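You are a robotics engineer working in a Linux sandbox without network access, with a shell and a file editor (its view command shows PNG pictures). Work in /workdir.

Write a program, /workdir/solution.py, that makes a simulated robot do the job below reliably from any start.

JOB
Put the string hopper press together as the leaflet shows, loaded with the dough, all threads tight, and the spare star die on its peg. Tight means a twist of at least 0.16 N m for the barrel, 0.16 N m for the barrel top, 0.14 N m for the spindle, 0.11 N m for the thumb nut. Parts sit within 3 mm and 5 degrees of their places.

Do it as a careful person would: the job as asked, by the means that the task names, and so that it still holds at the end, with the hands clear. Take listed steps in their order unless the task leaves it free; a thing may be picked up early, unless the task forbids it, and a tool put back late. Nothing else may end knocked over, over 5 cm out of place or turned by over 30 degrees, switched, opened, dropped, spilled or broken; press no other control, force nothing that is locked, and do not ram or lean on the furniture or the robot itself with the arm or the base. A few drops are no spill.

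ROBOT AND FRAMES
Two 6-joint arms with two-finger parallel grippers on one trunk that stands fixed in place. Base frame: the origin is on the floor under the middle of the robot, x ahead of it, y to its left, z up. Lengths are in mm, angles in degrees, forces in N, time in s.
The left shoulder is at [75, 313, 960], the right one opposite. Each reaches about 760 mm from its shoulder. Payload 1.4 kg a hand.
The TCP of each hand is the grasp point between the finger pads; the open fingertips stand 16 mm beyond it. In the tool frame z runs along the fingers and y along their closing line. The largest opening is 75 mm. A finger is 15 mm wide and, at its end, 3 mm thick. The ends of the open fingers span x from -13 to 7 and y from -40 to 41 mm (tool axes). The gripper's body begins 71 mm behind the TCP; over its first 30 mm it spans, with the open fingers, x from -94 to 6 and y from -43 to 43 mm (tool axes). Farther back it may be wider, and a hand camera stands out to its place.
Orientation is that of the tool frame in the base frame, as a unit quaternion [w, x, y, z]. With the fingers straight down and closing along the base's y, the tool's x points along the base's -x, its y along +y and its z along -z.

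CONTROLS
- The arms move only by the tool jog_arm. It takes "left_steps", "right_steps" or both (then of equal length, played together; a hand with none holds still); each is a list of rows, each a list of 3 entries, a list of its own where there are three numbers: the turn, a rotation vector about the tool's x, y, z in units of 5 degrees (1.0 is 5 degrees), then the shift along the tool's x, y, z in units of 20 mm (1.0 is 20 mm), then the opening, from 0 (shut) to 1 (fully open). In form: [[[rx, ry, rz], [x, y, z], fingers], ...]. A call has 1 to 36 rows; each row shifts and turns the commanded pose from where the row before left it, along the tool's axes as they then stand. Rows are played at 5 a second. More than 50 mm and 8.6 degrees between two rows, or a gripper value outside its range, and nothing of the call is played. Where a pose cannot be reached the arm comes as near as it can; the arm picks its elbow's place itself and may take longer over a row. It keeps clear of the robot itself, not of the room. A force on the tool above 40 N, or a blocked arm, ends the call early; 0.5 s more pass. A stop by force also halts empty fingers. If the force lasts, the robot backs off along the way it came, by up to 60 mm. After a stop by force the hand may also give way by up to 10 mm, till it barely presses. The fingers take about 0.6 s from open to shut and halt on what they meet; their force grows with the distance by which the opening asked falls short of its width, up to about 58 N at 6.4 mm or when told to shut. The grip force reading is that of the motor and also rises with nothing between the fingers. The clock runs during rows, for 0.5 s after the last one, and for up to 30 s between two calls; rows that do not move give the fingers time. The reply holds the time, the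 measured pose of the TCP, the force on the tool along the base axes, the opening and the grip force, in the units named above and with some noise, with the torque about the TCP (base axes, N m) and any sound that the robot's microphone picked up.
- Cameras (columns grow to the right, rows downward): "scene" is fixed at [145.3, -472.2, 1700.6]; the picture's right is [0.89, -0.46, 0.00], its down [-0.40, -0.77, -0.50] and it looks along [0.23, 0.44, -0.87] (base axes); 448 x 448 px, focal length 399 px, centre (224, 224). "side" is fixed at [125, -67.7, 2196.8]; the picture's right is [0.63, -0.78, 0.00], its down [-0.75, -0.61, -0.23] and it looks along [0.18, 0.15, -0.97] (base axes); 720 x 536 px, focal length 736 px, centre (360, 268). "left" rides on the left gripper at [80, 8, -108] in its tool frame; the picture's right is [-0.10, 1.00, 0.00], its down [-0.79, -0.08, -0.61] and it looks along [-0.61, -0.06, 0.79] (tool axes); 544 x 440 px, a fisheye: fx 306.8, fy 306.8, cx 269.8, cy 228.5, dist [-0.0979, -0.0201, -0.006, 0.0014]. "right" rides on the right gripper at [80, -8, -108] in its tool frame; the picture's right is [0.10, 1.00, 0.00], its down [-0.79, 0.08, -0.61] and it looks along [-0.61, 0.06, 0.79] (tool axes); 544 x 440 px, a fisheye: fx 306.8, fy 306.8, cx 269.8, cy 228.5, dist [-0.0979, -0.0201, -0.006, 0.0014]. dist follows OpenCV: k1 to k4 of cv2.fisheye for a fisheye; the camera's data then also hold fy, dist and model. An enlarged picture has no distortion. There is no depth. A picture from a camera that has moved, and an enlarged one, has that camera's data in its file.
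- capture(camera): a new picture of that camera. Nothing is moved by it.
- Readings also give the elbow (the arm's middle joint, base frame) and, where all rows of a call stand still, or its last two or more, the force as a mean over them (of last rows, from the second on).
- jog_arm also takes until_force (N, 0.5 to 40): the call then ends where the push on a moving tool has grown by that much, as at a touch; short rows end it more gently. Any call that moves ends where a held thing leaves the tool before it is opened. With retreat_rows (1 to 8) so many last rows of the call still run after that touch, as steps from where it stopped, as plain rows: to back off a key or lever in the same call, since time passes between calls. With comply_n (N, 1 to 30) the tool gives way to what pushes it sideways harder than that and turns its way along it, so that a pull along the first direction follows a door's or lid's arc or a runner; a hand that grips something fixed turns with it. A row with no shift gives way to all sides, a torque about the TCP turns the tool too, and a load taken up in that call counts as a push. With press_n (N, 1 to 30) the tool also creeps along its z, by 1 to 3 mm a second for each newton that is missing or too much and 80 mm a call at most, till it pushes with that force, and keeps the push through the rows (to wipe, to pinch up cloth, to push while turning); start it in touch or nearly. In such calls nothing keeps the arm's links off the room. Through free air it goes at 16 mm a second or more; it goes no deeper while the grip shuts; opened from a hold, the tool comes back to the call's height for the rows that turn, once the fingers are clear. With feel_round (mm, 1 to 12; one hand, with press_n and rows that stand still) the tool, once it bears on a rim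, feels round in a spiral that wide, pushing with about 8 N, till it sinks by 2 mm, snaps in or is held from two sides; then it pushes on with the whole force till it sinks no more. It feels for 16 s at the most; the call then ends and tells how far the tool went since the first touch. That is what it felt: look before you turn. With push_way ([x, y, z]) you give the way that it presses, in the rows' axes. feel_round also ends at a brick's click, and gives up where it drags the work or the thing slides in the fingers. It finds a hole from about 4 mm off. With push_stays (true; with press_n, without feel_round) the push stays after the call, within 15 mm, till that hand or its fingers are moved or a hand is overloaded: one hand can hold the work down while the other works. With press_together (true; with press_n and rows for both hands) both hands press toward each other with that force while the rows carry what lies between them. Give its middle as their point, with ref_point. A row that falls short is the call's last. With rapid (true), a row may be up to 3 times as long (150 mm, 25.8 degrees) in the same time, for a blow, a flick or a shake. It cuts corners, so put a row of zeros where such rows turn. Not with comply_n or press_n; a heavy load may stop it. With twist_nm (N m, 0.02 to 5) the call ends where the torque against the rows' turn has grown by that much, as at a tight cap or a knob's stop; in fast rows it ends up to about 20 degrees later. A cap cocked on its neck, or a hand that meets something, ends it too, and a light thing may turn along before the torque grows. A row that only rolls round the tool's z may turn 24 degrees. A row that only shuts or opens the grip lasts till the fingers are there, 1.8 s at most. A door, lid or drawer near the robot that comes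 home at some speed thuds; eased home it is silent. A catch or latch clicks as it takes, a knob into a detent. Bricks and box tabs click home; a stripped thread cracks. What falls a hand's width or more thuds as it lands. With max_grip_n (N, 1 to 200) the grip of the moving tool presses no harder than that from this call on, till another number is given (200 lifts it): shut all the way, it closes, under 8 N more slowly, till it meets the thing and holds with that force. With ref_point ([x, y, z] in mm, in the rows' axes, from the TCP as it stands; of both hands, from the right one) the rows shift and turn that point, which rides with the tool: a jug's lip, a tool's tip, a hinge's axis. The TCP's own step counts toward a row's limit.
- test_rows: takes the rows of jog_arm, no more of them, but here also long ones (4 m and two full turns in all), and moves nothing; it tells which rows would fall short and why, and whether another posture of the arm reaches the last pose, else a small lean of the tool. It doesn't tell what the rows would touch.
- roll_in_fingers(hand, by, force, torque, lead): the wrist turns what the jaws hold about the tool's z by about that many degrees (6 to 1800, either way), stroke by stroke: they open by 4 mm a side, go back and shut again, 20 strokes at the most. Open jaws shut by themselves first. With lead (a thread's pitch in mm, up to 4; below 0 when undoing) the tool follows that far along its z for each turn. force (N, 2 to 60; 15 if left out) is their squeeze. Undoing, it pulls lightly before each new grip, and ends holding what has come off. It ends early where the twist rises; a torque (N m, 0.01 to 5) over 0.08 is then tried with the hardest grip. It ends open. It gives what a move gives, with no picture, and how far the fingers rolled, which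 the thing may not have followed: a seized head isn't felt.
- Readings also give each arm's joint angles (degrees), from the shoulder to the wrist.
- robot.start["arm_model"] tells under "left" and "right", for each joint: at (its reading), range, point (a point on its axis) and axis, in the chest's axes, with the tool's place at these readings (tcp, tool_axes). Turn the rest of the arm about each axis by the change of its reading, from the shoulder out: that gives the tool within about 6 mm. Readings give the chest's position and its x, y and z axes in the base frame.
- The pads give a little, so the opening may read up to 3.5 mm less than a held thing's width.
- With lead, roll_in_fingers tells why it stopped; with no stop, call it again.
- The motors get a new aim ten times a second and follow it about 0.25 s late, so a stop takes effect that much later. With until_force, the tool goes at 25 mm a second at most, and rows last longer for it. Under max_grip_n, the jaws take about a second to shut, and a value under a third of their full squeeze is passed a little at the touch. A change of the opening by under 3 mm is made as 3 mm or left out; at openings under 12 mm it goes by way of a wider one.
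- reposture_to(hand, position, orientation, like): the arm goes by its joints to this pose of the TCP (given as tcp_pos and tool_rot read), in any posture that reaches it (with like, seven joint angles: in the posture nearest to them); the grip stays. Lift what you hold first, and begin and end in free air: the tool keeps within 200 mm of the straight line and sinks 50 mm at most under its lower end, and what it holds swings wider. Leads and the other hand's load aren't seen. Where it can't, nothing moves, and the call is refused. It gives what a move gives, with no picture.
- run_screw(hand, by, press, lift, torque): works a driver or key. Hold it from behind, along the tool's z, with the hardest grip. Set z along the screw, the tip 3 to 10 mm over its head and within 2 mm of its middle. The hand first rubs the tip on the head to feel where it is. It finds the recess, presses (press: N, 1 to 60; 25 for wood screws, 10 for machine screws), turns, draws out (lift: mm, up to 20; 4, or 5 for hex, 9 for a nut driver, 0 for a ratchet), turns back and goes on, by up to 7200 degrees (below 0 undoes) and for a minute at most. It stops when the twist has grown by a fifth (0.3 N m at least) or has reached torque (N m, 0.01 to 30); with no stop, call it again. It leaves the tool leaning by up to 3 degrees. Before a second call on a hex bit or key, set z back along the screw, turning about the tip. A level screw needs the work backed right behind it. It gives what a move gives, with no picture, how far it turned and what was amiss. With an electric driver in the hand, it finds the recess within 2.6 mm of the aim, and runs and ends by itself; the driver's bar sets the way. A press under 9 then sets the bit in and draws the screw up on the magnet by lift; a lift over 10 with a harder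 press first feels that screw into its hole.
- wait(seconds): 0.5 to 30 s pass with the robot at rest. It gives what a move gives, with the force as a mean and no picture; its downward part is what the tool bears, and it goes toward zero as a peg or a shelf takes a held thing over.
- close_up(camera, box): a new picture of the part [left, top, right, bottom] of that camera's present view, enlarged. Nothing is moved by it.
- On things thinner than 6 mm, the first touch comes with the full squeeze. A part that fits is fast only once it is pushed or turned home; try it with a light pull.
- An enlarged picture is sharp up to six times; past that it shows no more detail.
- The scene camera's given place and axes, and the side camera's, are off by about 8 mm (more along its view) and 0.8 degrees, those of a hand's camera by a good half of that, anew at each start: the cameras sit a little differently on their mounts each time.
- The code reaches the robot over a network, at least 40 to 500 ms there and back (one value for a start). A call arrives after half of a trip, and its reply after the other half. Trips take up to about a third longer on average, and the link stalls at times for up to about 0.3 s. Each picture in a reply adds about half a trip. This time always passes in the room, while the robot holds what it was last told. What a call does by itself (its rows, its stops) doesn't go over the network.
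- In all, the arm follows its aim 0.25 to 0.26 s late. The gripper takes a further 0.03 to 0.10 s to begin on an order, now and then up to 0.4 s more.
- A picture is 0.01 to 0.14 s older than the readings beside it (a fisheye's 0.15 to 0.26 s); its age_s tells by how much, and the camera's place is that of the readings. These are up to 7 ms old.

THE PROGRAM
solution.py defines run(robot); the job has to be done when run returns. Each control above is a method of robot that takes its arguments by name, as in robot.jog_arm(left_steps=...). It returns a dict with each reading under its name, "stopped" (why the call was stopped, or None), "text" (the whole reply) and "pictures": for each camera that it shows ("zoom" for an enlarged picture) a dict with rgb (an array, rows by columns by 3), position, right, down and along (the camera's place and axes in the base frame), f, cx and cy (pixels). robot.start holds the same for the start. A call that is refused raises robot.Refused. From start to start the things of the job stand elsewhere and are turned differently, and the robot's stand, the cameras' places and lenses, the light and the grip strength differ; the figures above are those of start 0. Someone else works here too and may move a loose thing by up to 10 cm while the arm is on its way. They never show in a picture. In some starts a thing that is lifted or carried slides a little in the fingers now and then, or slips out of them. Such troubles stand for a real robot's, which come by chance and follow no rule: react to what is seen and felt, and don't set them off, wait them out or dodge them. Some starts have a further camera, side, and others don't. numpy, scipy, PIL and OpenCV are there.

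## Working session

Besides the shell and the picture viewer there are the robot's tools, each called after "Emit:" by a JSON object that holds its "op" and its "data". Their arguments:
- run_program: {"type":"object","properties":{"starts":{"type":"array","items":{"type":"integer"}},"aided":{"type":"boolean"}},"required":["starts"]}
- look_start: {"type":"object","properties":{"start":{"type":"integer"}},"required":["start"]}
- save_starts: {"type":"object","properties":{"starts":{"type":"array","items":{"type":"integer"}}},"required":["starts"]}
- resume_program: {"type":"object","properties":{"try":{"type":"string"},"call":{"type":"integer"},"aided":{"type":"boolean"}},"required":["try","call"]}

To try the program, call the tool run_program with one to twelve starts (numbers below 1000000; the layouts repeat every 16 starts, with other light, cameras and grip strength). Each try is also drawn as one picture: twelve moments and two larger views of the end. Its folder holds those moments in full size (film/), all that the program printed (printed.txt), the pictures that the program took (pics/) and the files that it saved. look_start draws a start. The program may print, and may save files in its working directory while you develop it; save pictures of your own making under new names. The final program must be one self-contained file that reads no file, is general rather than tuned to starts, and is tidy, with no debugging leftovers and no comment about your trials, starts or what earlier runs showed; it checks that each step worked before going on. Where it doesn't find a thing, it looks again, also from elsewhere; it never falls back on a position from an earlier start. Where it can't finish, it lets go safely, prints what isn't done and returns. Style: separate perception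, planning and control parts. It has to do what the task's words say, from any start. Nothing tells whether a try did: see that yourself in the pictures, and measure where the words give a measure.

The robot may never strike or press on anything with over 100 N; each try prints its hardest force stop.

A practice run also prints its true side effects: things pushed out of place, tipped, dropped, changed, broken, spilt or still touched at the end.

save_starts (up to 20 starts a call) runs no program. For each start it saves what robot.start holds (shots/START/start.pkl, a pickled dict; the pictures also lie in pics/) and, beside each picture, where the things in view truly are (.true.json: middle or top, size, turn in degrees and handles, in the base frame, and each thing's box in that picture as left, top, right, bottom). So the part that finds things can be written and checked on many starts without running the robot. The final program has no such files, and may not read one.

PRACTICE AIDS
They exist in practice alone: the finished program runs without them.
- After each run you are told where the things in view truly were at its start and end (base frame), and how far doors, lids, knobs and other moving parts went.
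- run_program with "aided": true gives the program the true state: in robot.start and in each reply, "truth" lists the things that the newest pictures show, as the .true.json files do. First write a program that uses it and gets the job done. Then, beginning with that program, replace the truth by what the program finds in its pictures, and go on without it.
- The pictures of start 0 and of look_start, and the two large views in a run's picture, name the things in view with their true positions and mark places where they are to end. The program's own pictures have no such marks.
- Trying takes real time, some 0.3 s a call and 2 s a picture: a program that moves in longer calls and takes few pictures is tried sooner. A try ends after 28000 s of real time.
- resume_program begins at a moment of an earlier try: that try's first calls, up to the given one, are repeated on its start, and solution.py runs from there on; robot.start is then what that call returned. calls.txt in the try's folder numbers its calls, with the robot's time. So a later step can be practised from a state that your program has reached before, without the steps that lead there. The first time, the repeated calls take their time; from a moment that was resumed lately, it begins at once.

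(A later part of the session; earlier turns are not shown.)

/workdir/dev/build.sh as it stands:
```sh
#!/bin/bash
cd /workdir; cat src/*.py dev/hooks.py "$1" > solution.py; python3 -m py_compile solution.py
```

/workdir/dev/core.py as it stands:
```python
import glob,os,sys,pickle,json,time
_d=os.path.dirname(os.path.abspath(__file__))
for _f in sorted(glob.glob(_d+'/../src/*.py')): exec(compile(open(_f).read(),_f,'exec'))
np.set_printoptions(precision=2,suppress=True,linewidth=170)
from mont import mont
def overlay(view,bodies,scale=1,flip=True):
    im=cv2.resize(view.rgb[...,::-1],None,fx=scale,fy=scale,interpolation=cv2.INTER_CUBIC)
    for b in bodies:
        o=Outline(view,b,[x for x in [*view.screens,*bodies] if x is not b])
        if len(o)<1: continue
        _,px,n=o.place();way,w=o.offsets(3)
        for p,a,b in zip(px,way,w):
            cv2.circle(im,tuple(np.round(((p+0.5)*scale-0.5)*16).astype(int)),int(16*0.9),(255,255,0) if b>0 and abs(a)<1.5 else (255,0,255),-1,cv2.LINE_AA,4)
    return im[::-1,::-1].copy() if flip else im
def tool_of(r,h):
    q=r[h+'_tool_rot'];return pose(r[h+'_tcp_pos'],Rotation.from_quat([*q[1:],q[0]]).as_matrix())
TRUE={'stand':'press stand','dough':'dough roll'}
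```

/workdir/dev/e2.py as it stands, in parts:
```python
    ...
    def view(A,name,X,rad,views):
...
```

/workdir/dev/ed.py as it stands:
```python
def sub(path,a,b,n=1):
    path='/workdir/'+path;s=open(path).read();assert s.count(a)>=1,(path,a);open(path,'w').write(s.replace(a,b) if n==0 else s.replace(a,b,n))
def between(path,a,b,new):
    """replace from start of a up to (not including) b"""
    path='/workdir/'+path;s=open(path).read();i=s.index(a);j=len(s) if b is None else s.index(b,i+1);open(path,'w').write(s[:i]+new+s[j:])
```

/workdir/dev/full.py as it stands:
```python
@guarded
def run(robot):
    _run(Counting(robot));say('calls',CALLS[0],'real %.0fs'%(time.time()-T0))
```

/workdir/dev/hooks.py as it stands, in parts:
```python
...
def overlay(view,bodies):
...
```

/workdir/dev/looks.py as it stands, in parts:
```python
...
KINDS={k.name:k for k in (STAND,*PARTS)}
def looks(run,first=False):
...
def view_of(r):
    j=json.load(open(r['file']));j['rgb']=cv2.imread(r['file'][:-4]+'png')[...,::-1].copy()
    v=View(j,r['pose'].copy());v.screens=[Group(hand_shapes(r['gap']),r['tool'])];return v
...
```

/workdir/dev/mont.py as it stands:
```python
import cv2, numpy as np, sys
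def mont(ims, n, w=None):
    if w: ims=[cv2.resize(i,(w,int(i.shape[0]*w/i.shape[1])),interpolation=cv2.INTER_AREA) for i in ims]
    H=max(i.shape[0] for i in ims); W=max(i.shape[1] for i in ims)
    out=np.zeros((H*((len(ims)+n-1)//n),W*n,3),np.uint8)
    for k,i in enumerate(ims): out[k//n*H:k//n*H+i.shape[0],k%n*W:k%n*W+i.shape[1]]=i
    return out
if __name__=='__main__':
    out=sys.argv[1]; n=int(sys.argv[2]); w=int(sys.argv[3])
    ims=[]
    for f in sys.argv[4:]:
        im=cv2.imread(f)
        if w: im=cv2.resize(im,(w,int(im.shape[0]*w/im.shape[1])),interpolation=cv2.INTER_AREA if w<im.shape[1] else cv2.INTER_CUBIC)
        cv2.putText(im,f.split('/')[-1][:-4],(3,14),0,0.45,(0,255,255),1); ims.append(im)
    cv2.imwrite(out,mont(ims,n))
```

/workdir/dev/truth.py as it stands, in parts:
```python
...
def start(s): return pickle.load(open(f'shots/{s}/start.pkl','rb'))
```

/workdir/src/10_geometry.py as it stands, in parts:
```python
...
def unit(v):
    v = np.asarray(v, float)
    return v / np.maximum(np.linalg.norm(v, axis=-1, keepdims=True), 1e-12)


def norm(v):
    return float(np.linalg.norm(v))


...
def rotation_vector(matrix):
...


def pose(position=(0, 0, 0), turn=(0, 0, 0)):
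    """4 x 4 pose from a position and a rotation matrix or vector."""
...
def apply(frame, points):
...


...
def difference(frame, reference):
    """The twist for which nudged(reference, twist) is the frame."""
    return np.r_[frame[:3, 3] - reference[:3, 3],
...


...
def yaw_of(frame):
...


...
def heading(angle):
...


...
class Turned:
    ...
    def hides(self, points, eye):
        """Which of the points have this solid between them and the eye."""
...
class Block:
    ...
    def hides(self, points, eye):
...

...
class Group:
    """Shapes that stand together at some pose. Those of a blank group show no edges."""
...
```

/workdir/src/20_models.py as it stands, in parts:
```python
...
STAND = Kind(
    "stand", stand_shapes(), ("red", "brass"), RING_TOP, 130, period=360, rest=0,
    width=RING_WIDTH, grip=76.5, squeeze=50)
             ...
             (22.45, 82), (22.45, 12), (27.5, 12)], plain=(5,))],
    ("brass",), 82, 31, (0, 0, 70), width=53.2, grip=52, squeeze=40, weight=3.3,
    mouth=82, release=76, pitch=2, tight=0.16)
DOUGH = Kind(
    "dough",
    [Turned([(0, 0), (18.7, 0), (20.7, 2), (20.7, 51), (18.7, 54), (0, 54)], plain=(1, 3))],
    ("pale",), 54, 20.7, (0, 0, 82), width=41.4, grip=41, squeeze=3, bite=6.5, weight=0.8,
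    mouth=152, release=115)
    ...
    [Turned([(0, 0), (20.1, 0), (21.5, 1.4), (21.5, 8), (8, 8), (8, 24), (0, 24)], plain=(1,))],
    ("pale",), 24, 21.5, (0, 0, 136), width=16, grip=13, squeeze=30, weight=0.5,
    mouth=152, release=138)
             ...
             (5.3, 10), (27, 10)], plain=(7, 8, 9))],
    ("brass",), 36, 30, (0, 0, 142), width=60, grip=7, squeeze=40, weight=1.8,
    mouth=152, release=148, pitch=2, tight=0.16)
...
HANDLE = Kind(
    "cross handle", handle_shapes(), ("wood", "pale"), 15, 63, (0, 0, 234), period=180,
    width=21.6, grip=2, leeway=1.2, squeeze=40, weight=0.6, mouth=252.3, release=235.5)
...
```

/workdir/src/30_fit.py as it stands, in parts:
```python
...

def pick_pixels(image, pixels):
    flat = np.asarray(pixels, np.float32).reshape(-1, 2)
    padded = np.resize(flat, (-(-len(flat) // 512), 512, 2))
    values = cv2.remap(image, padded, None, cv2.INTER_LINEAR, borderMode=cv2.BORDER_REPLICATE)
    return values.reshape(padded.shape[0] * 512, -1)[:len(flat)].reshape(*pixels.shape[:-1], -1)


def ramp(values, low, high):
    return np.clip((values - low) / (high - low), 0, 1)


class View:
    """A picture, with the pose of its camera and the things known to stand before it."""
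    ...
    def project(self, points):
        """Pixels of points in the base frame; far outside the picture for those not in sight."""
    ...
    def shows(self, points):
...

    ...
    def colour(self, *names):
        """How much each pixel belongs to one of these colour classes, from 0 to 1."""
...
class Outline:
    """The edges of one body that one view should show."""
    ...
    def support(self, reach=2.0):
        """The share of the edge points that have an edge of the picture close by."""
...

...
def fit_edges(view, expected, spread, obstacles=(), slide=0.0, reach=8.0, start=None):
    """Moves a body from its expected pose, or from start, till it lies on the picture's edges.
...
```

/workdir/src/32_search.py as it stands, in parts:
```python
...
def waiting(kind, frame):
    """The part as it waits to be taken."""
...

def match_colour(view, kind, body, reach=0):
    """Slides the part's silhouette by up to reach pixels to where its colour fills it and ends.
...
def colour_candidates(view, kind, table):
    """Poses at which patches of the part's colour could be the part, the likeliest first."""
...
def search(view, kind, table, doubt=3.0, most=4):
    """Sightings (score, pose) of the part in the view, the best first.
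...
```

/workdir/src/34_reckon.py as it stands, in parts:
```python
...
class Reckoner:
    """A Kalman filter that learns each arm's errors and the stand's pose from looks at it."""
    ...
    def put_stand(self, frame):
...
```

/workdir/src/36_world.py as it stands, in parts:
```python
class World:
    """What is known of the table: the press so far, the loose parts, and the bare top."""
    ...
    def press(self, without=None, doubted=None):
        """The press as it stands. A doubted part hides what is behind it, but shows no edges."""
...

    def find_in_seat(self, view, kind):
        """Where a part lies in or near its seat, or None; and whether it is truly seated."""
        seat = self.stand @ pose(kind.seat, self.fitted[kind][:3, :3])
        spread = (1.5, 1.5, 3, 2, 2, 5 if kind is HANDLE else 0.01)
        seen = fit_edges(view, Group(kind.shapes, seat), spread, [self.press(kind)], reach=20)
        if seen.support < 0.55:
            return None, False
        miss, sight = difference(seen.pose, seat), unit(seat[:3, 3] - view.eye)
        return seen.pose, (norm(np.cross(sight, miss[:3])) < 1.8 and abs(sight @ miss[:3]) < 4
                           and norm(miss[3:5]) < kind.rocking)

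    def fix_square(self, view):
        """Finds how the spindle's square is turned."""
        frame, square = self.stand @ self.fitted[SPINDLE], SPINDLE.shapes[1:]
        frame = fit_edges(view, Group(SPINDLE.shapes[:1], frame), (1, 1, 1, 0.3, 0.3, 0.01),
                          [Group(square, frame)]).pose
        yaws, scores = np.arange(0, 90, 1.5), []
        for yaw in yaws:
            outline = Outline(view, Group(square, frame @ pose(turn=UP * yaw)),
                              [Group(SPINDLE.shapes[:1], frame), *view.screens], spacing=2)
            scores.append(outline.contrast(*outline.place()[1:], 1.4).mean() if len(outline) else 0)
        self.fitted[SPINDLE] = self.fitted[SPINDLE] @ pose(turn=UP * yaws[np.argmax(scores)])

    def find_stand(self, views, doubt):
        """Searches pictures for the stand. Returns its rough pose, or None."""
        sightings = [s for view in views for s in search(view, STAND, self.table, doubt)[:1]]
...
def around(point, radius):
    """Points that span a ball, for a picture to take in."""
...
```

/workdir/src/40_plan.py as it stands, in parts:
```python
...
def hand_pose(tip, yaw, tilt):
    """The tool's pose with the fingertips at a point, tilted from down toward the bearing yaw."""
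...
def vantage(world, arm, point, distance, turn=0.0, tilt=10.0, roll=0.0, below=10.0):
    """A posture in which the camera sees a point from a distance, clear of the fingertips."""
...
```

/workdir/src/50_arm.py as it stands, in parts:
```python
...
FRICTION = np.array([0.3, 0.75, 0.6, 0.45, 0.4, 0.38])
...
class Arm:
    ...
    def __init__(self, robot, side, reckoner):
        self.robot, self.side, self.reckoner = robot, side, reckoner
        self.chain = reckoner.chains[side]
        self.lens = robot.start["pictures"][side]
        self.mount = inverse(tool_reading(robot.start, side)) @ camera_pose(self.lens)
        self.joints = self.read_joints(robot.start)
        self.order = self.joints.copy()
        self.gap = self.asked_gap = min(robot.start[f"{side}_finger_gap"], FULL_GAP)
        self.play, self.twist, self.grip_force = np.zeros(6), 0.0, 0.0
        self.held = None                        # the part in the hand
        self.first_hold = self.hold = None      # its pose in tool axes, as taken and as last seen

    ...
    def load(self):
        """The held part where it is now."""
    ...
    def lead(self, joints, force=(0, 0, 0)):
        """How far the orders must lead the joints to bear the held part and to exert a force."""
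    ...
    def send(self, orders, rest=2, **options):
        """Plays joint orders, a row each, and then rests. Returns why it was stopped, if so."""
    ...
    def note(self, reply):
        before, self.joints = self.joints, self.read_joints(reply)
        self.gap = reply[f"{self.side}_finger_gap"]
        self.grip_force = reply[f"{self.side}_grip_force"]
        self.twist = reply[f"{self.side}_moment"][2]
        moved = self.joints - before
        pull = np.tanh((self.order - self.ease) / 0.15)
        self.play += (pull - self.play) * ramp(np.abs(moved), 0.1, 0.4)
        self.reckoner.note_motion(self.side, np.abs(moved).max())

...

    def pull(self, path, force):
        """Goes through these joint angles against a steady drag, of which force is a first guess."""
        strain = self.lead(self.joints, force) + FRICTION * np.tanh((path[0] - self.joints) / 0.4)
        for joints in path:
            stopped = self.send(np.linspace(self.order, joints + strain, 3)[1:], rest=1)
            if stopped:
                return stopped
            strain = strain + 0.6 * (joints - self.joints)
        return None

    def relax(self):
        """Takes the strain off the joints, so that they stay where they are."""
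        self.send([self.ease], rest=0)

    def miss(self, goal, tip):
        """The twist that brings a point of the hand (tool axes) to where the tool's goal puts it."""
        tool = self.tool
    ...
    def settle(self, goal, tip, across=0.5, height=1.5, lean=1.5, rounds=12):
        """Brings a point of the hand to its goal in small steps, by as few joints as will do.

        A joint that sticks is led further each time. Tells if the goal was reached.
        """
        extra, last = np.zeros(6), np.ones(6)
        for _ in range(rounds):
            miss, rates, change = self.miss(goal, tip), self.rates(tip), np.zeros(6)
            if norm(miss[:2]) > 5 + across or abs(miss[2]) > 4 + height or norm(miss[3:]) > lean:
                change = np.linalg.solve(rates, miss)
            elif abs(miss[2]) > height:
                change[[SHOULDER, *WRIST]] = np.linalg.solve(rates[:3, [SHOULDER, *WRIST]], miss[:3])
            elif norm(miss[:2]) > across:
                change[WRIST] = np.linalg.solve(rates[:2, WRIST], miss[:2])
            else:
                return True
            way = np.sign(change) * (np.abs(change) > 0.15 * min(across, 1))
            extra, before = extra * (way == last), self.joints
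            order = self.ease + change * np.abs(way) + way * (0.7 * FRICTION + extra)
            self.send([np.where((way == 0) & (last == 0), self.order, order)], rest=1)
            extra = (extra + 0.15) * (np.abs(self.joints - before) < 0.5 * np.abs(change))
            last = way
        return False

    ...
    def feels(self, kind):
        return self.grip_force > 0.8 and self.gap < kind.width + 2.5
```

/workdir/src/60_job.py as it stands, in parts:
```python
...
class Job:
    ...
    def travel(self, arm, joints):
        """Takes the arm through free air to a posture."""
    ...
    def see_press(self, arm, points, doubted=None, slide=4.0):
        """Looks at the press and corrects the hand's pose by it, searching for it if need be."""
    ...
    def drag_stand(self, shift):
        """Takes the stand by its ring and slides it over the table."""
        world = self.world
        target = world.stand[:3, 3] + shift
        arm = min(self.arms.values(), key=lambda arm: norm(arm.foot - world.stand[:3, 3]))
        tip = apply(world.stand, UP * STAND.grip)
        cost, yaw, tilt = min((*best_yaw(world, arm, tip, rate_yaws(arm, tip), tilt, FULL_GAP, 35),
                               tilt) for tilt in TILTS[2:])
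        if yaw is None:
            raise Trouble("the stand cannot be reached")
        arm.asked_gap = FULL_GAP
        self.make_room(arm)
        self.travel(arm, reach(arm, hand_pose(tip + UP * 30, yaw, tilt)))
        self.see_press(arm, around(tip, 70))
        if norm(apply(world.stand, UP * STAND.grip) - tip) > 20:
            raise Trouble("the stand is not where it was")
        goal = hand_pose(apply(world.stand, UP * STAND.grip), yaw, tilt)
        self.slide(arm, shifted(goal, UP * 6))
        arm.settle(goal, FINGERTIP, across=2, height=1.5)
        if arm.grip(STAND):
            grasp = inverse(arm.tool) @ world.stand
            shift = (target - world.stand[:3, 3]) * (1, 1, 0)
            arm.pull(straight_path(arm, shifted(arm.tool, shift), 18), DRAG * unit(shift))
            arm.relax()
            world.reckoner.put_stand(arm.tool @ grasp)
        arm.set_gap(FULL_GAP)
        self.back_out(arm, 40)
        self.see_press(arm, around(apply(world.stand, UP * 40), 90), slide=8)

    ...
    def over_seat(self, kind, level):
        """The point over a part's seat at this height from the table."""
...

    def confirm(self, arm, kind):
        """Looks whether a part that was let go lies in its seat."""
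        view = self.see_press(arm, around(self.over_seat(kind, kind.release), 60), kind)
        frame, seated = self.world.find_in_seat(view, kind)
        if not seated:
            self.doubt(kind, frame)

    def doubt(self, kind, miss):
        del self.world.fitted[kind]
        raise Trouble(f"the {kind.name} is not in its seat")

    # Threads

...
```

```bash
cd /workdir/dev
cat > /tmp/e.py <<'EOF'
import sys; sys.path.insert(0,'/workdir/dev')
from ed import *
sub('src/20_models.py','width=41.4, grip=41, squeeze=3, bite=6.5, weight=0.8,','width=41.4, grip=41, leeway=3.5, squeeze=1.8, bite=41.4, weight=0.8,')
sub('src/20_models.py','width=53.2, grip=52, squeeze=40','width=53.2, grip=52, leeway=4, squeeze=40')
sub('src/20_models.py','width=16, grip=13, squeeze=30','width=16, grip=13, leeway=2.5, squeeze=30')
sub('src/20_models.py','width=60, grip=7, squeeze=40','width=60, grip=7, leeway=2.5, squeeze=40')
sub('src/50_arm.py','return self.grip_force > 0.8 and self.gap < kind.width + 2.5','return self.asked_gap + 2 < self.gap < kind.width + 2.5')
sub('src/50_arm.py','''        self.play, self.twist, self.grip_force = np.zeros(6), 0.0, 0.0''','''        self.play, self.twist = np.zeros(6), 0.0''')
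sub('src/50_arm.py','''        self.grip_force = reply[f"{self.side}_grip_force"]
''','')
sub('src/50_arm.py','extra = (extra + 0.15) * (np.abs','extra = (extra + np.maximum(0.3 * FRICTION, 0.15)) * (np.abs')
between('src/50_arm.py','    def pull(','    def relax','''    def pull(self, path, force):
        """Drags what is gripped through these joint angles; force is a first guess of the drag.

        Ends early if the thing begins to creep out of the fingers.
        """
        strain = self.lead(self.joints, force) + FRICTION * np.tanh((path[0] - self.joints) / 0.4)
        widest = self.gap
        for joints in path:
            stopped = self.send(np.linspace(self.order, joints + strain, 3)[1:], rest=1)
            widest = max(widest, self.gap)
            if stopped or self.gap < widest - 0.9:
                break
            strain = strain + 0.6 * (joints - self.joints)
        self.send(np.linspace(self.order, self.ease, 4)[1:])

''')
sub('src/60_job.py','''        goal = hand_pose(apply(world.stand, UP * STAND.grip), yaw, tilt)
''','''        # The fingers reach round the ring a little, so that the pull wedges it between them.
        behind = -8 * heading(yaw) * (heading(yaw) @ unit(shift))
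        goal = hand_pose(apply(world.stand, UP * STAND.grip) + behind, yaw, tilt)
''')
sub('src/60_job.py','''            arm.relax()
            world.reckoner.put_stand(arm.tool @ grasp)''','''            world.reckoner.put_stand(arm.tool @ grasp)''')
between('src/36_world.py','    def find_in_seat(','    def fix_square','''    def find_in_seat(self, view, kind):
        """Where a part lies in or near its seat, or None; and whether it is truly seated."""
        seat = self.stand @ pose(kind.seat, self.fitted[kind][:3, :3])
        if kind is DOUGH:
            return None, self.holds_dough(view)
        spread = (1.5, 1.5, 3, 2, 2, 5 if kind is HANDLE else 0.01)
        seen = fit_edges(view, Group(kind.shapes, seat), spread, [self.press(kind)], reach=20)
        if seen.support < 0.55:
            return None, False
        miss, sight = difference(seen.pose, seat), unit(seat[:3, 3] - view.eye)
        return seen.pose, (norm(np.cross(sight, miss[:3])) < 1.8 and abs(sight @ miss[:3]) < 4
                           and norm(miss[3:5]) < kind.rocking)

    def holds_dough(self, view):
        """Whether the dough's top shows deep in the barrel, with bare wall above it."""
        top, shares = DOUGH.seat[2] + DOUGH.height, []
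        for radius, level in ((12, top), (22, top + 9)):
            points = apply(self.stand, [radius * heading(a) + UP * level for a in range(0, 360, 10)])
            points = points[view.shows(points) & ~self.press(DOUGH).hides(points, view.eye)]
            if len(points) < 4:
                return False
            shares.append(pick_pixels(view.colour("pale"), view.project(points)).mean())
        return shares[0] > 0.5 > shares[1]

''')
between('src/60_job.py','    def confirm(','    def doubt','''    def confirm(self, arm, kind):
        """Looks whether a part that was let go lies in its seat, from other sides if in doubt."""
        world, point = self.world, self.over_seat(kind, kind.release)
        for turn in (None, 30, -30):
            if turn:
                self.travel(arm, vantage(world, arm, point, 200, turn, below=6))
            frame, seated = world.find_in_seat(self.see_press(arm, around(point, 60), kind), kind)
            if seated:
                return
        self.doubt(kind, frame)

''')
EOF
python3 /tmp/e.py; cat > t8.py <<'EOF'
from looks import *
for run,n in (('039_start10',309),('039_start11',204),('039_start10',264)):
    r=looks(run)[n];v=view_of(r);w=World(Reckoner({}));w.reckoner.stand=r['stand'];w.fitted={KINDS[k]:x for k,x in r['fitted'].items()}
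    top=136
    for radius, level in ((12, top), (22, top + 9)):
        points = apply(w.stand, [radius * heading(a) + UP * level for a in range(0, 360, 10)])
        points = points[v.shows(points) & ~w.press(DOUGH).hides(points, v.eye)]
        print(len(points),pick_pixels(v.colour("pale"), v.project(points)).mean(),end=' ')
    print(w.holds_dough(v))
EOF
python3 t8.py; ./build.sh dev/full.py
```

```text
36 1.0 20 0.0 True
36 1.0 20 0.0 True
14 0.0 Traceback (most recent call last):
  File "/workdir/dev/t8.py", line 8, in <module>
    print(len(points),pick_pixels(v.colour("pale"), v.project(points)).mean(),end=' ')
                      ~~~~~~~~~~~^^^^^^^^^^^^^^^^^^^^^^^^^^^^^^^^^^^^^
  File "/workdir/dev/../src/30_fit.py", line 22, in pick_pixels
    values = cv2.remap(image, padded, None, cv2.INTER_LINEAR, borderMode=cv2.BORDER_REPLICATE)
cv2.error: OpenCV(4.12.0) /io/opencv/modules/imgproc/src/imgwarp.cpp:1703: error: (-215:Assertion failed) !_map1.empty() in function 'remap'
```

```bash
cd /workdir/dev; cat > /tmp/e.py <<'EOF'
import sys; sys.path.insert(0,'/workdir/dev')
from ed import *
between('src/30_fit.py','def pick_pixels(','def ramp','''def pick_pixels(image, pixels):
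    """The image's channels at pixels of any array shape, interpolated."""
    flat = np.asarray(pixels, np.float32).reshape(-1, 2)
    padded = np.resize(flat, (len(flat) // 512 + 1, 512, 2))
    values = cv2.remap(image, padded, None, cv2.INTER_LINEAR, borderMode=cv2.BORDER_REPLICATE)
    values = values.reshape(len(padded) * 512, -1)
    return values[:len(flat)].reshape(*pixels.shape[:-1], values.shape[1])


''')
sub('src/60_job.py','vantage(world, arm, point, 200, turn, below=6)','vantage(world, arm, point, 240, turn, below=6)')
EOF
python3 /tmp/e.py; python3 t8.py 2>/dev/null; ./build.sh dev/full.py
```

```text
36 1.0 20 0.0 True
36 1.0 20 0.0 True
14 0.0 0 nan False
```

Emit:
{"op": "run_program", "data": {"starts": [8,4,6,9,1,10], "aided": true}}

```text
start 8: the program ran to its end; ended at 64 s after 30 calls; force stops 0; side effects: none; picture: runs/048_start8/film.png
truly, at the start (base frame, mm): press stand middle [573.0, 78.0, 761.0], turned 6.0 degrees; brass die middle [424.0, 261.0, 735.0], turned -87.0 degrees; star die middle [419.0, 366.0, 735.0], turned -87.0 degrees; dough roll middle [609.0, 389.0, 751.0], turned -113.0 degrees; piston middle [403.0, -140.0, 736.0], turned -96.0 degrees; cross handle middle [473.0, -198.0, 731.0], turned -96.0 degrees; barrel middle [558.0, -156.0, 765.0], turned -96.0 degrees; barrel top middle [518.0, 359.0, 742.0], turned 180.0 degrees; spindle middle [547.0, -260.0, 769.0], turned -96.0 degrees; thumb nut middle [393.0, -245.0, 736.0], turned -96.0 degrees; parts tray middle [486.0, 325.0, 727.0], turned -87.0 degrees; parts tray middle [472.0, -208.0, 733.0], turned -96.0 degrees
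truly, at the end (base frame, mm): press stand middle [573.0, 78.0, 761.0], turned 6.0 degrees; brass die middle [424.0, 261.0, 735.0], turned -87.0 degrees; star die middle [419.0, 366.0, 735.0], turned -87.0 degrees; dough roll middle [609.0, 389.0, 751.0], turned -113.0 degrees; piston middle [403.0, -140.0, 736.0], turned -96.0 degrees; cross handle middle [473.0, -198.0, 731.0], turned -96.0 degrees; barrel middle [558.0, -156.0, 765.0], turned -96.0 degrees; barrel top middle [518.0, 359.0, 742.0], turned 180.0 degrees; spindle middle [547.0, -260.0, 769.0], turned -96.0 degrees; thumb nut middle [393.0, -245.0, 736.0], turned -96.0 degrees; parts tray middle [486.0, 325.0, 727.0], turned -87.0 degrees; parts tray middle [472.0, -208.0, 733.0], turned -96.0 degrees; yellow t-shirt middle [532.0, 650.0, 742.0], its own corners (two of the hem, then the upper outer ends) [[481.0, 626.0, 723.0], [536.0, 656.0, 722.0], [565.0, 588.0, 721.0], [488.0, 765.0, 721.0]], the middle of its top edge [578.0, 685.0, 722.0], 22% lying open
Stopped: the stand is not to be seen. Not done: star die, brass die, barrel, dough, piston, barrel top, spindle, cross handle, thumb nut
calls 30 real 71s

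start 4: the program ran to its end; ended at 1747 s after 941 calls; force stops 0; side effects: none; picture: runs/048_start4/film.png
truly, at the start (base frame, mm): press stand middle [437.0, 146.0, 761.0], turned 25.0 degrees; brass die middle [367.0, 351.0, 735.0], turned -89.0 degrees; star die middle [366.0, 456.0, 735.0], turned -89.0 degrees; dough roll middle [430.0, 410.0, 751.0], turned -108.0 degrees; piston middle [365.0, -53.0, 736.0], turned -90.0 degrees; cross handle middle [440.0, -104.0, 731.0], turned -90.0 degrees; barrel middle [520.0, -54.0, 765.0], turned -90.0 degrees; barrel top middle [526.0, 357.0, 742.0], turned -63.0 degrees; spindle middle [519.0, -159.0, 769.0], turned -90.0 degrees; thumb nut middle [364.0, -158.0, 736.0], turned -90.0 degrees; parts tray middle [439.0, -114.0, 733.0], turned -90.0 degrees; parts tray middle [431.0, 412.0, 727.0], turned -89.0 degrees
truly, at the end (base frame, mm): press stand middle [364.0, 142.0, 761.0], turned 39.0 degrees; brass die middle [384.0, 158.0, 800.0], turned -139.0 degrees; star die middle [313.0, 102.0, 741.0], turned -174.0 degrees; dough roll middle [385.0, 157.0, 829.0], turned -149.0 degrees; piston middle [383.0, 158.0, 868.0], turned -65.0 degrees; cross handle middle [384.0, 158.0, 961.0], turned 55.0 degrees; barrel middle [384.0, 158.0, 831.0], turned -16.0 degrees; barrel top middle [384.0, 158.0, 880.0], turned -41.0 degrees; spindle middle [384.0, 158.0, 927.0], turned -33.0 degrees; thumb nut middle [384.0, 158.0, 974.0], turned -3.0 degrees; parts tray middle [431.0, 412.0, 727.0], turned -89.0 degrees; parts tray middle [439.0, -114.0, 733.0], turned -90.0 degrees; yellow t-shirt middle [482.0, 750.0, 742.0], its own corners (two of the hem, then the upper outer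 ends) [[431.0, 727.0, 723.0], [486.0, 756.0, 722.0], [515.0, 688.0, 721.0], [438.0, 865.0, 721.0]], the middle of its top edge [528.0, 785.0, 722.0], 22% lying open
Trying the star die again: the star die is not where it was.
Trying the star die again: the star die is not where it was.
Trying the brass die again: the brass die is not where it was.
Trying the cross handle again: the cross handle does not go in.
Trying the thumb nut again: the fingers did not close on the thumb nut.
The press is together, and the star die is on its peg.
calls 941 real 2105s

start 6: the program ran to its end; ended at 390 s after 250 calls; force stops 1, the hardest at 40 N; side effects: press barrel is still touched; picture: runs/048_start6/film.png
truly, at the start (base frame, mm): press stand middle [500.0, 110.0, 761.0], turned 93.0 degrees; brass die middle [412.0, 320.0, 735.0], turned -89.0 degrees; star die middle [411.0, 425.0, 735.0], turned -89.0 degrees; dough roll middle [561.0, 414.0, 751.0], turned -116.0 degrees; piston middle [393.0, -106.0, 736.0], turned -88.0 degrees; cross handle middle [469.0, -153.0, 731.0], turned -88.0 degrees; barrel middle [547.0, -101.0, 765.0], turned -88.0 degrees; barrel top middle [514.0, 323.0, 742.0], turned -18.0 degrees; spindle middle [550.0, -206.0, 769.0], turned -88.0 degrees; thumb nut middle [395.0, -211.0, 736.0], turned -88.0 degrees; parts tray middle [477.0, 381.0, 727.0], turned -89.0 degrees; parts tray middle [469.0, -163.0, 733.0], turned -88.0 degrees
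truly, at the end (base frame, mm): press stand middle [386.0, 68.0, 761.0], turned 104.0 degrees; brass die middle [380.0, 92.0, 800.0], turned -123.0 degrees; star die middle [402.0, 6.0, 741.0], turned -146.0 degrees; dough roll middle [561.0, 414.0, 751.0], turned -116.0 degrees; piston middle [393.0, -106.0, 736.0], turned -88.0 degrees; cross handle middle [469.0, -153.0, 731.0], turned -88.0 degrees; barrel middle [279.0, -422.0, 982.0], turned -115.0 degrees; barrel top middle [514.0, 323.0, 742.0], turned -18.0 degrees; spindle middle [550.0, -206.0, 769.0], turned -88.0 degrees; thumb nut middle [395.0, -211.0, 736.0], turned -88.0 degrees; parts tray middle [477.0, 381.0, 727.0], turned -89.0 degrees; parts tray middle [469.0, -163.0, 733.0], turned -88.0 degrees; yellow t-shirt middle [532.0, 700.0, 742.0], its own corners (two of the hem, then the upper outer ends) [[481.0, 676.0, 723.0], [536.0, 706.0, 722.0], [565.0, 638.0, 721.0], [488.0, 815.0, 721.0]], the middle of its top edge [578.0, 735.0, 722.0], 22% lying open
Taking the stand again: the stand is not where it was.
Stopped: row 5 steps farther than a row can; nothing moved. Not done: barrel, dough, piston, barrel top, spindle, cross handle, thumb nut
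calls 249 real 445s

start 9: the program ran to its end; ended at 558 s after 308 calls; force stops 0; side effects: none; picture: runs/048_start9/film.png
truly, at the start (base frame, mm): press stand middle [520.0, 152.0, 761.0], turned -103.0 degrees; brass die middle [368.0, 375.0, 735.0], turned -85.0 degrees; star die middle [359.0, 480.0, 735.0], turned -85.0 degrees; dough roll middle [496.0, 453.0, 751.0], turned 43.0 degrees; piston middle [335.0, -72.0, 736.0], turned -81.0 degrees; cross handle middle [417.0, -111.0, 731.0], turned -81.0 degrees; barrel middle [489.0, -49.0, 765.0], turned -81.0 degrees; barrel top middle [456.0, 348.0, 742.0], turned -107.0 degrees; spindle middle [504.0, -153.0, 769.0], turned -81.0 degrees; thumb nut middle [351.0, -176.0, 736.0], turned -81.0 degrees; parts tray middle [418.0, -121.0, 733.0], turned -81.0 degrees; parts tray middle [427.0, 441.0, 727.0], turned -85.0 degrees
truly, at the end (base frame, mm): press stand middle [347.0, 119.0, 761.0], turned -103.0 degrees; brass die middle [342.0, 94.0, 800.0], turned -135.0 degrees; star die middle [361.0, 181.0, 741.0], turned -77.0 degrees; dough roll middle [341.0, 92.0, 829.0], turned -13.0 degrees; piston middle [341.0, 94.0, 868.0], turned -67.0 degrees; cross handle middle [417.0, -111.0, 731.0], turned -81.0 degrees; barrel middle [342.0, 94.0, 831.0], turned 1.0 degrees; barrel top middle [460.0, 351.0, 742.0], turned -115.0 degrees; spindle middle [504.0, -153.0, 769.0], turned -81.0 degrees; thumb nut middle [351.0, -176.0, 736.0], turned -81.0 degrees; parts tray middle [427.0, 445.0, 727.0], turned -85.0 degrees; parts tray middle [418.0, -121.0, 733.0], turned -81.0 degrees; yellow t-shirt middle [482.0, 750.0, 742.0], its own corners (two of the hem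, then the upper outer ends) [[431.0, 727.0, 723.0], [486.0, 756.0, 722.0], [514.0, 688.0, 721.0], [438.0, 865.0, 721.0]], the middle of its top edge [527.0, 785.0, 722.0], 22% lying open
Trying the barrel top again: the fingers did not close on the barrel top.
Trying the barrel top again: the fingers did not close on the barrel top.
Trying the barrel top again: the fingers did not close on the barrel top.
Trying the barrel top again: the fingers did not close on the barrel top.
Trying the barrel top again: the fingers did not close on the barrel top.
Stopped: the fingers did not close on the barrel top. Not done: barrel top, spindle, cross handle, thumb nut
calls 308 real 597s

start 1: the program ran to its end; ended at 2784 s after 1885 calls; force stops 0; side effects: press handle is still touched; picture: runs/048_start1/film.png
truly, at the start (base frame, mm): press stand middle [513.0, 50.0, 761.0], turned -79.0 degrees; brass die middle [312.0, 243.0, 735.0], turned -87.0 degrees; star die middle [307.0, 348.0, 735.0], turned -87.0 degrees; dough roll middle [386.0, 327.0, 751.0], turned -103.0 degrees; piston middle [303.0, -156.0, 736.0], turned -88.0 degrees; cross handle middle [380.0, -203.0, 731.0], turned -88.0 degrees; barrel middle [457.0, -150.0, 765.0], turned -88.0 degrees; barrel top middle [432.0, 233.0, 742.0], turned 72.0 degrees; spindle middle [462.0, -255.0, 769.0], turned -88.0 degrees; thumb nut middle [307.0, -261.0, 736.0], turned -88.0 degrees; parts tray middle [374.0, 306.0, 727.0], turned -87.0 degrees; parts tray middle [380.0, -213.0, 733.0], turned -88.0 degrees; leaflet middle [720.0, 109.0, 853.0], turned -92.0 degrees
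truly, at the end (base frame, mm): press stand middle [319.0, 30.0, 761.0], turned -88.0 degrees; brass die middle [320.0, 5.0, 800.0], turned -132.0 degrees; star die middle [315.0, 94.0, 741.0], turned -168.0 degrees; dough roll middle [320.0, 5.0, 829.0], turned -151.0 degrees; piston middle [319.0, 6.0, 868.0], turned -67.0 degrees; cross handle middle [298.0, -412.0, 960.0], turned 155.0 degrees; barrel middle [320.0, 5.0, 831.0], turned 0.0 degrees; barrel top middle [320.0, 5.0, 880.0], turned 91.0 degrees; spindle middle [320.0, 5.0, 927.0], turned 12.0 degrees; thumb nut middle [307.0, -261.0, 736.0], turned -88.0 degrees; parts tray middle [374.0, 306.0, 727.0], turned -87.0 degrees; parts tray middle [380.0, -213.0, 733.0], turned -88.0 degrees; yellow t-shirt middle [432.0, 650.0, 742.0], its own corners (two of the hem, then the upper outer ends) [[381.0, 627.0, 723.0], [436.0, 656.0, 722.0], [465.0, 588.0, 721.0], [388.0, 765.0, 721.0]], the middle of its top edge [478.0, 685.0, 722.0], 22% lying open
Trying the brass die again: the brass die is not where it was.
Trying the brass die again: the fingers did not close on the brass die.
Trying the brass die again: a move was stopped: stopped in row 3 (left hand): the held thing left the tool; the commanded pose is now the measured one.
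Trying the cross handle again: the cross handle does not go in.
Trying the cross handle again: the cross handle does not go in.
Trying the cross handle again: the cross handle does not go in.
Trying the cross handle again: the cross handle does not go in.
Trying the cross handle again: the cross handle does not go in.
Stopped: the cross handle does not go in. Not done: cross handle, thumb nut
calls 1885 real 3184s

start 10: the program ran to its end; ended at 773 s after 446 calls; force stops 0; side effects: none; picture: runs/048_start10/film.png
truly, at the start (base frame, mm): press stand middle [582.0, -41.0, 761.0], turned -111.0 degrees; brass die middle [415.0, 155.0, 735.0], turned -90.0 degrees; star die middle [415.0, 260.0, 735.0], turned -90.0 degrees; dough roll middle [555.0, 287.0, 751.0], turned -38.0 degrees; piston middle [400.0, -246.0, 736.0], turned -88.0 degrees; cross handle middle [477.0, -293.0, 731.0], turned -88.0 degrees; barrel middle [555.0, -240.0, 765.0], turned -88.0 degrees; barrel top middle [590.0, 141.0, 742.0], turned 56.0 degrees; spindle middle [559.0, -345.0, 769.0], turned -88.0 degrees; thumb nut middle [404.0, -351.0, 736.0], turned -88.0 degrees; parts tray middle [477.0, -303.0, 733.0], turned -88.0 degrees; yellow t-shirt middle [532.0, 550.0, 742.0], its own corners (two of the hem, then the upper outer ends) [[481.0, 526.0, 723.0], [536.0, 556.0, 722.0], [565.0, 488.0, 721.0], [488.0, 665.0, 721.0]], the middle of its top edge [577.0, 585.0, 722.0], 22% lying open; parts tray middle [480.0, 215.0, 727.0], turned -90.0 degrees
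truly, at the end (base frame, mm): press stand middle [418.0, -30.0, 761.0], turned -146.0 degrees; brass die middle [397.0, -45.0, 800.0], turned -114.0 degrees; star die middle [471.0, 7.0, 741.0], turned -84.0 degrees; dough roll middle [395.0, -45.0, 829.0], turned -78.0 degrees; piston middle [398.0, -44.0, 868.0], turned -61.0 degrees; cross handle middle [477.0, -293.0, 731.0], turned -88.0 degrees; barrel middle [397.0, -44.0, 831.0], turned 6.0 degrees; barrel top middle [397.0, -44.0, 880.0], turned 88.0 degrees; spindle middle [397.0, -44.0, 938.0], turned -128.0 degrees; thumb nut middle [404.0, -351.0, 736.0], turned -88.0 degrees; parts tray middle [477.0, -303.0, 733.0], turned -88.0 degrees; yellow t-shirt middle [532.0, 550.0, 742.0], its own corners (two of the hem, then the upper outer ends) [[481.0, 526.0, 723.0], [536.0, 556.0, 722.0], [565.0, 488.0, 721.0], [488.0, 665.0, 721.0]], the middle of its top edge [577.0, 585.0, 722.0], 22% lying open; parts tray middle [480.0, 215.0, 727.0], turned -90.0 degrees
Trying the star die again: the star die is not where it was.
Trying the spindle again: a pose is out of reach.
Trying the spindle again: a pose is out of reach.
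Trying the spindle again: a pose is out of reach.
Trying the spindle again: a pose is out of reach.
Trying the spindle again: a pose is out of reach.
Stopped: a pose is out of reach. Not done: spindle, cross handle, thumb nut
calls 446 real 873s
```

```bash
cd /workdir/runs/048_start8; cut -c1-150 dev.log | sed 's/ sd .*//; s/ lag .*//' | tail -42; ls v*.jpg | tr '\n' ' '
```

```text
[9] l follow<travel t23 tip [426.  145.4 897.3]
[10] fit fix_hand sup 0.95 d [ -0.31   1.01 -10.48  -0.35   0.27  -0.  ]
[11] l follow<travel t27 tip [556.2 161.7 855.1]
[12] fit fix_hand sup 0.96 d [-1.64  0.08 -0.11 -0.23  0.19  0.02]
[13] l follow<travel t29 tip [461.3 194.7 883. ]
[14] fit fix_hand sup 0.96 d [ 0.   -1.33 -0.23 -0.02 -0.04 -0.32]
[15] l follow<travel t32 tip [546.8 136.2 827.4]
[16] fit fix_hand sup 0.96 d [-0.38  0.35 -0.16  0.08 -0.04 -0.03]
[17] l follow<travel t35 tip [454.  153.6 957.8]
[19] l follow<travel t38 tip [438.7 385.5 966. ]
[20] CLAIMS star die 0.94(32) brass die 0.80(30) barrel 0.44(52) dough 0.78(45) barrel top 0.77(39) thumb nut 0.27(389)
[21] l follow<travel t42 tip [304.2 414.1 950.9]
[22] r follow<travel t46 tip [505.7  50.4 858.8]
[23] fit fit_camera_mount sup 0.99 d [-1.93  0.22  2.05  0.12 -0.12 -0.02]
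[24] fit fix_hand sup 0.35 d [ 17.84 -16.55   5.5   -0.25  -0.23  -2.05]
[24] fit fix_hand sup 0.28 d [ 3.96 -0.7  -6.71 -0.26  0.99  0.52]
[24] fit fix_hand sup 0.31 d [ 14.61 -17.97   7.36  -0.48  -0.2    0.09]
[24] fit fix_hand sup 0.34 d [  6.97  -6.47 -14.72   0.01   0.13   1.79]
[24] fit fix_hand sup 0.32 d [ -3.37 -10.62  -8.5    0.23   0.71   1.69]
[24] fit fix_hand sup 0.28 d [-1.2  -6.26 -0.69 -1.38 -0.19 -0.61]
[24] fit fix_hand sup 0.32 d [  2.61 -10.02  -8.51  -0.11   0.84  -1.08]
[25] fit fix_hand sup 0.22 d [-1.79 -1.4  -7.77  0.51  0.13  1.18]
[25] fit fix_hand sup 0.22 d [ 4.   -5.68 -2.52 -1.61 -0.69 -1.48]
[25] fit fix_hand sup 0.21 d [-1.25 -1.42 -7.86  0.59  0.51  1.42]
[25] fit fix_hand sup 0.26 d [  5.68 -12.24  -9.03   0.17   0.48   2.58]
[25] fit fix_hand sup 0.20 d [-6.91 -6.36 -6.16 -1.18  1.91  1.17]
[25] fit fix_hand sup 0.22 d [ 8.2  -7.08  1.97  0.5  -0.32 -1.11]
[25] fit fix_hand sup 0.25 d [ -2.32 -11.64  -0.9   -0.28   0.86  -0.3 ]
[26] fit fix_hand sup 0.34 d [ 18.35 -16.16   4.53   0.01  -0.24  -1.21]
[26] fit fix_hand sup 0.29 d [ 3.93 -2.09 -5.58 -0.91  0.13 -0.12]
[26] fit fix_hand sup 0.33 d [ 17.91 -16.17   4.36  -0.1    0.03  -0.87]
[26] fit fix_hand sup 0.36 d [  4.8  -10.51 -11.44  -0.12   0.37   1.41]
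[26] fit fix_hand sup 0.31 d [ -4.35 -10.9   -8.74  -1.52   0.37   2.54]
[26] fit fix_hand sup 0.30 d [ 0.3  -5.51 -2.7  -1.68  0.21 -0.22]
[26] fit fix_hand sup 0.34 d [ 4.02 -9.57 -9.75 -0.01  0.68 -0.1 ]
[26] TROUBLE prepare None the stand is not to be seen None
[27] r relax<step_back t56 tip [505.7  50.9 859.2]
[28] r set_gap<step_back t57 tip [505.5  50.7 859. ]
[29] r follow<slide t59 tip [493.1  39.6 880. ]
[29] WATCH step_back None  None 
[30] r follow<travel t64 tip [ 305.  -414.1  952.5]
[30] calls 30 real 71s
v0004.jpg v0005.jpg v0006.jpg v0008.jpg v0010.jpg v0012.jpg v0014.jpg v0016.jpg v0023.jpg v0024.jpg v0025.jpg v0026.jpg 
```

```bash
cd /workdir/runs/048_start8; cut -c1-150 dev.log | sed 's/ lag .*//' | head -16; python3 ../../dev/mont.py /tmp/m.jpg 3 544 v0005.jpg v0006.jpg v0010.jpg v0024.jpg v0025.jpg v0026.jpg; cat ../../dev/t4.py
```

```text
[1] l follow<travel t7 tip [305.9 413.9 950.9]
[2] r follow<travel t10 tip [ 304.6 -414.7  950.4]
[3] l follow<travel t13 tip [522.2 136.1 887.7]
[4] fit fit_camera_mount sup 0.99 d [-3.95 -0.91  7.65 -0.19  0.03  0.11] sd [0.1  0.09 0.17 0.12 0.18 0.21]
[5] fit fix_hand sup 0.95 d [  5.49 -37.94   3.5   -2.52  -0.72   1.98] sd [0.42 0.4  0.57 0.28 0.4  0.33]
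[6] fit fix_hand sup 0.96 d [ 0.05  0.53 -0.35  0.11 -0.54  0.29] sd [0.09 0.09 0.13 0.07 0.08 0.07]
[7] l follow<travel t20 tip [524.3  83.1 871.4]
[8] fit fix_hand sup 0.95 d [ 2.25 -0.27  1.62  0.32 -0.34 -0.1 ] sd [0.08 0.08 0.1  0.07 0.07 0.06]
[9] l follow<travel t23 tip [426.  145.4 897.3]
[10] fit fix_hand sup 0.95 d [ -0.31   1.01 -10.48  -0.35   0.27  -0.  ] sd [0.13 0.06 0.07 0.05 0.06 0.05]
[11] l follow<travel t27 tip [556.2 161.7 855.1]
[12] fit fix_hand sup 0.96 d [-1.64  0.08 -0.11 -0.23  0.19  0.02] sd [0.07 0.09 0.12 0.07 0.07 0.06]
[13] l follow<travel t29 tip [461.3 194.7 883. ]
[14] fit fix_hand sup 0.96 d [ 0.   -1.33 -0.23 -0.02 -0.04 -0.32] sd [0.13 0.1  0.1  0.06 0.06 0.07]
[15] l follow<travel t32 tip [546.8 136.2 827.4]
[16] fit fix_hand sup 0.96 d [-0.38  0.35 -0.16  0.08 -0.04 -0.03] sd [0.1  0.09 0.11 0.07 0.08 0.08]
from looks import *
R=looks(sys.argv[1],first=False);ims=[]
kinds=[KINDS[k] for k in sys.argv[3].split(',')]
for n in map(int,sys.argv[2].split(',')):
    r=R[n];v=view_of(r);bodies=[]
    for k in kinds:
        c=colour_candidates(v,k,r['stand'][2,3]);print(n,k.name,'cands',[f[:2,3].round() for f in c[:6]])
        S=search(v,k,r['stand'][2,3])
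        for sc,f in S:
            b=waiting(k,f);print('   %.2f'%sc,f[:3,3].round(),'edges %.2f colour %.2f'%(Outline(v,b,v.screens).support(1.2),match_colour(v,k,b,1)[0]))
        bodies+=[waiting(k,f) for sc,f in S[:1]]
    ims.append(overlay(v,bodies,1.5))
cv2.imwrite('/tmp/m.jpg',np.hstack(ims[:2]))
```

View /tmp/m.jpg

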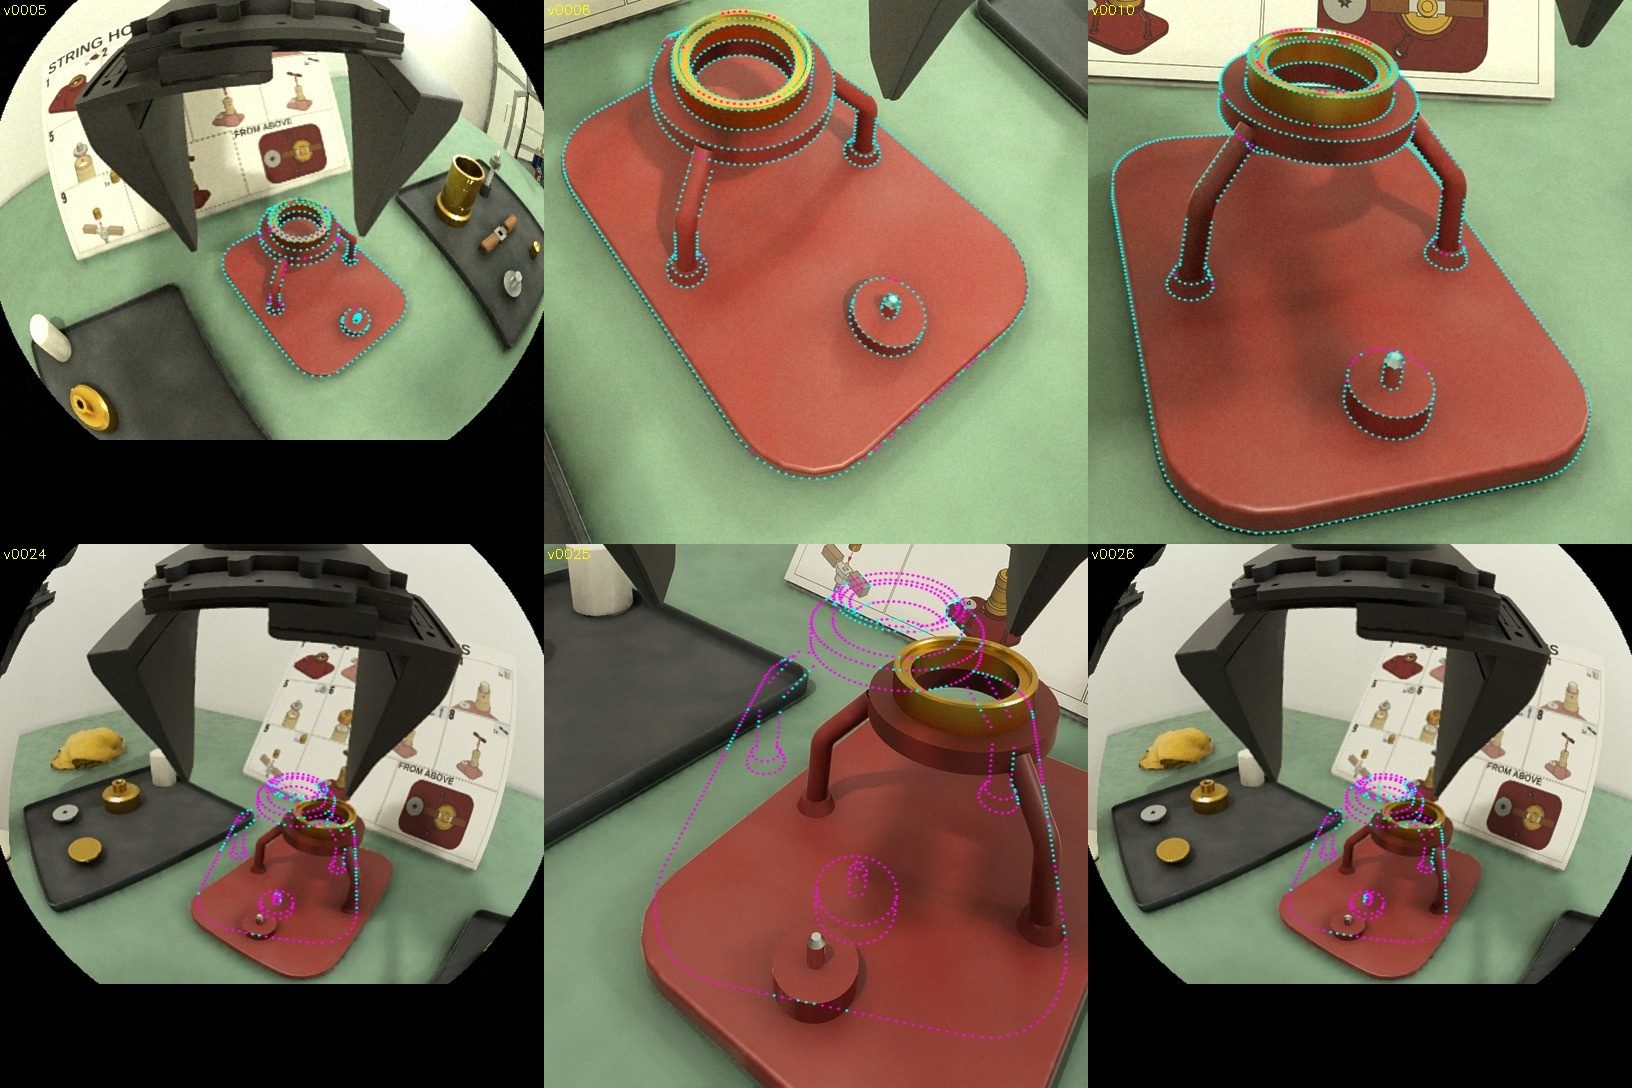

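```bash
cd /workdir/dev; cat > t9.py <<'EOF'
from looks import *
R=looks(sys.argv[1],first=True);ims=[]
for n in map(int,sys.argv[2].split(',')):
    r=R[n];v=view_of(r);k=STAND;print('est',r['stand'][:3,3],yaw_of(r['stand']))
    c=colour_candidates(v,k,r['stand'][2,3]);print(n,k.name,'cands',[(f[:2,3].round(),round(yaw_of(f)),round(match_colour(v,k,Group(k.shapes,f),1)[0],2)) for f in c[:6]])
    S=search(v,k,r['stand'][2,3],20)
    for sc,f in S:
        b=waiting(k,f);print('   %.2f'%sc,f[:3,3].round(),rotation_vector(f).round(),'edges %.2f colour %.2f'%(Outline(v,b,v.screens).support(1.2),match_colour(v,k,b,1)[0]))
    ims.append(overlay(v,[waiting(k,f) for sc,f in S[:1]],1.5))
cv2.imwrite('/tmp/m.jpg',np.hstack(ims[:2]))
EOF
python3 t9.py 048_start8 24,5; python3 - <<'EOF'
import pickle,json,glob
from looks import *
st=pickle.load(open('/workdir/shots/8/start.pkl','rb')) if os.path.exists('/workdir/shots/8/start.pkl') else None
for name,p in st['pictures'].items():
    v=View(p);print(name,[(round(s,2),f[:3,3].round(),round(yaw_of(f))) for s,f in search(v,STAND,720,15)[:2]])
EOF
```

```text
est [605.23 121.42 721.05] 10.852363305791373
24 stand cands [(array([544.,  55.]), -168, 0.79), (array([541.,  55.]), 180, 0.75), (array([571.,  55.]), 12, 0.75), (array([566.,  64.]), 0, 0.58), (array([521.,  62.]), 156, 0.53), (array([557.,  68.]), 24, 0.52)]
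   0.25 [574.  57. 721.] [ 1. -2. 11.] edges 0.33 colour 0.77
   0.22 [546.  57. 719.] [   3.    0. -169.] edges 0.28 colour 0.80
   0.21 [543.  53. 718.] [   0.   -5. -176.] edges 0.27 colour 0.77
   0.16 [569.  62. 720.] [-1. -1.  1.] edges 0.25 colour 0.65
est [597.5  110.75 720.  ] 6.279628452699737
5 stand cands [(array([604.,  74.]), 12, 0.91), (array([604.,  69.]), 0, 0.83), (array([555.,  65.]), -168, 0.81), (array([590.,  69.]), 0, 0.71), (array([588.,  79.]), 12, 0.71), (array([547.,  62.]), -156, 0.67)]
   0.83 [603.  73. 723.] [-2. -1.  9.] edges 0.89 colour 0.93
   0.66 [603.  73. 723.] [-0. -1.  9.] edges 0.71 colour 0.93
   0.35 [553.  66. 724.] [   1.   -3. -171.] edges 0.41 colour 0.85
   0.24 [595.  69. 718.] [ 0. -1.  1.] edges 0.32 colour 0.73
scene [(0.76, array([598., 111., 725.]), 6), (0.76, array([598., 110., 725.]), 6)]
right [(0.7, array([555., 115., 720.]), 9), (0.69, array([554., 114., 721.]), 9)]
left [(0.72, array([598.,  75., 731.]), 9), (0.44, array([546.,  68., 735.]), -172)]
side [(0.19, array([585.,  86., 715.]), 6), (0.15, array([536.,  76., 716.]), -170)]
```

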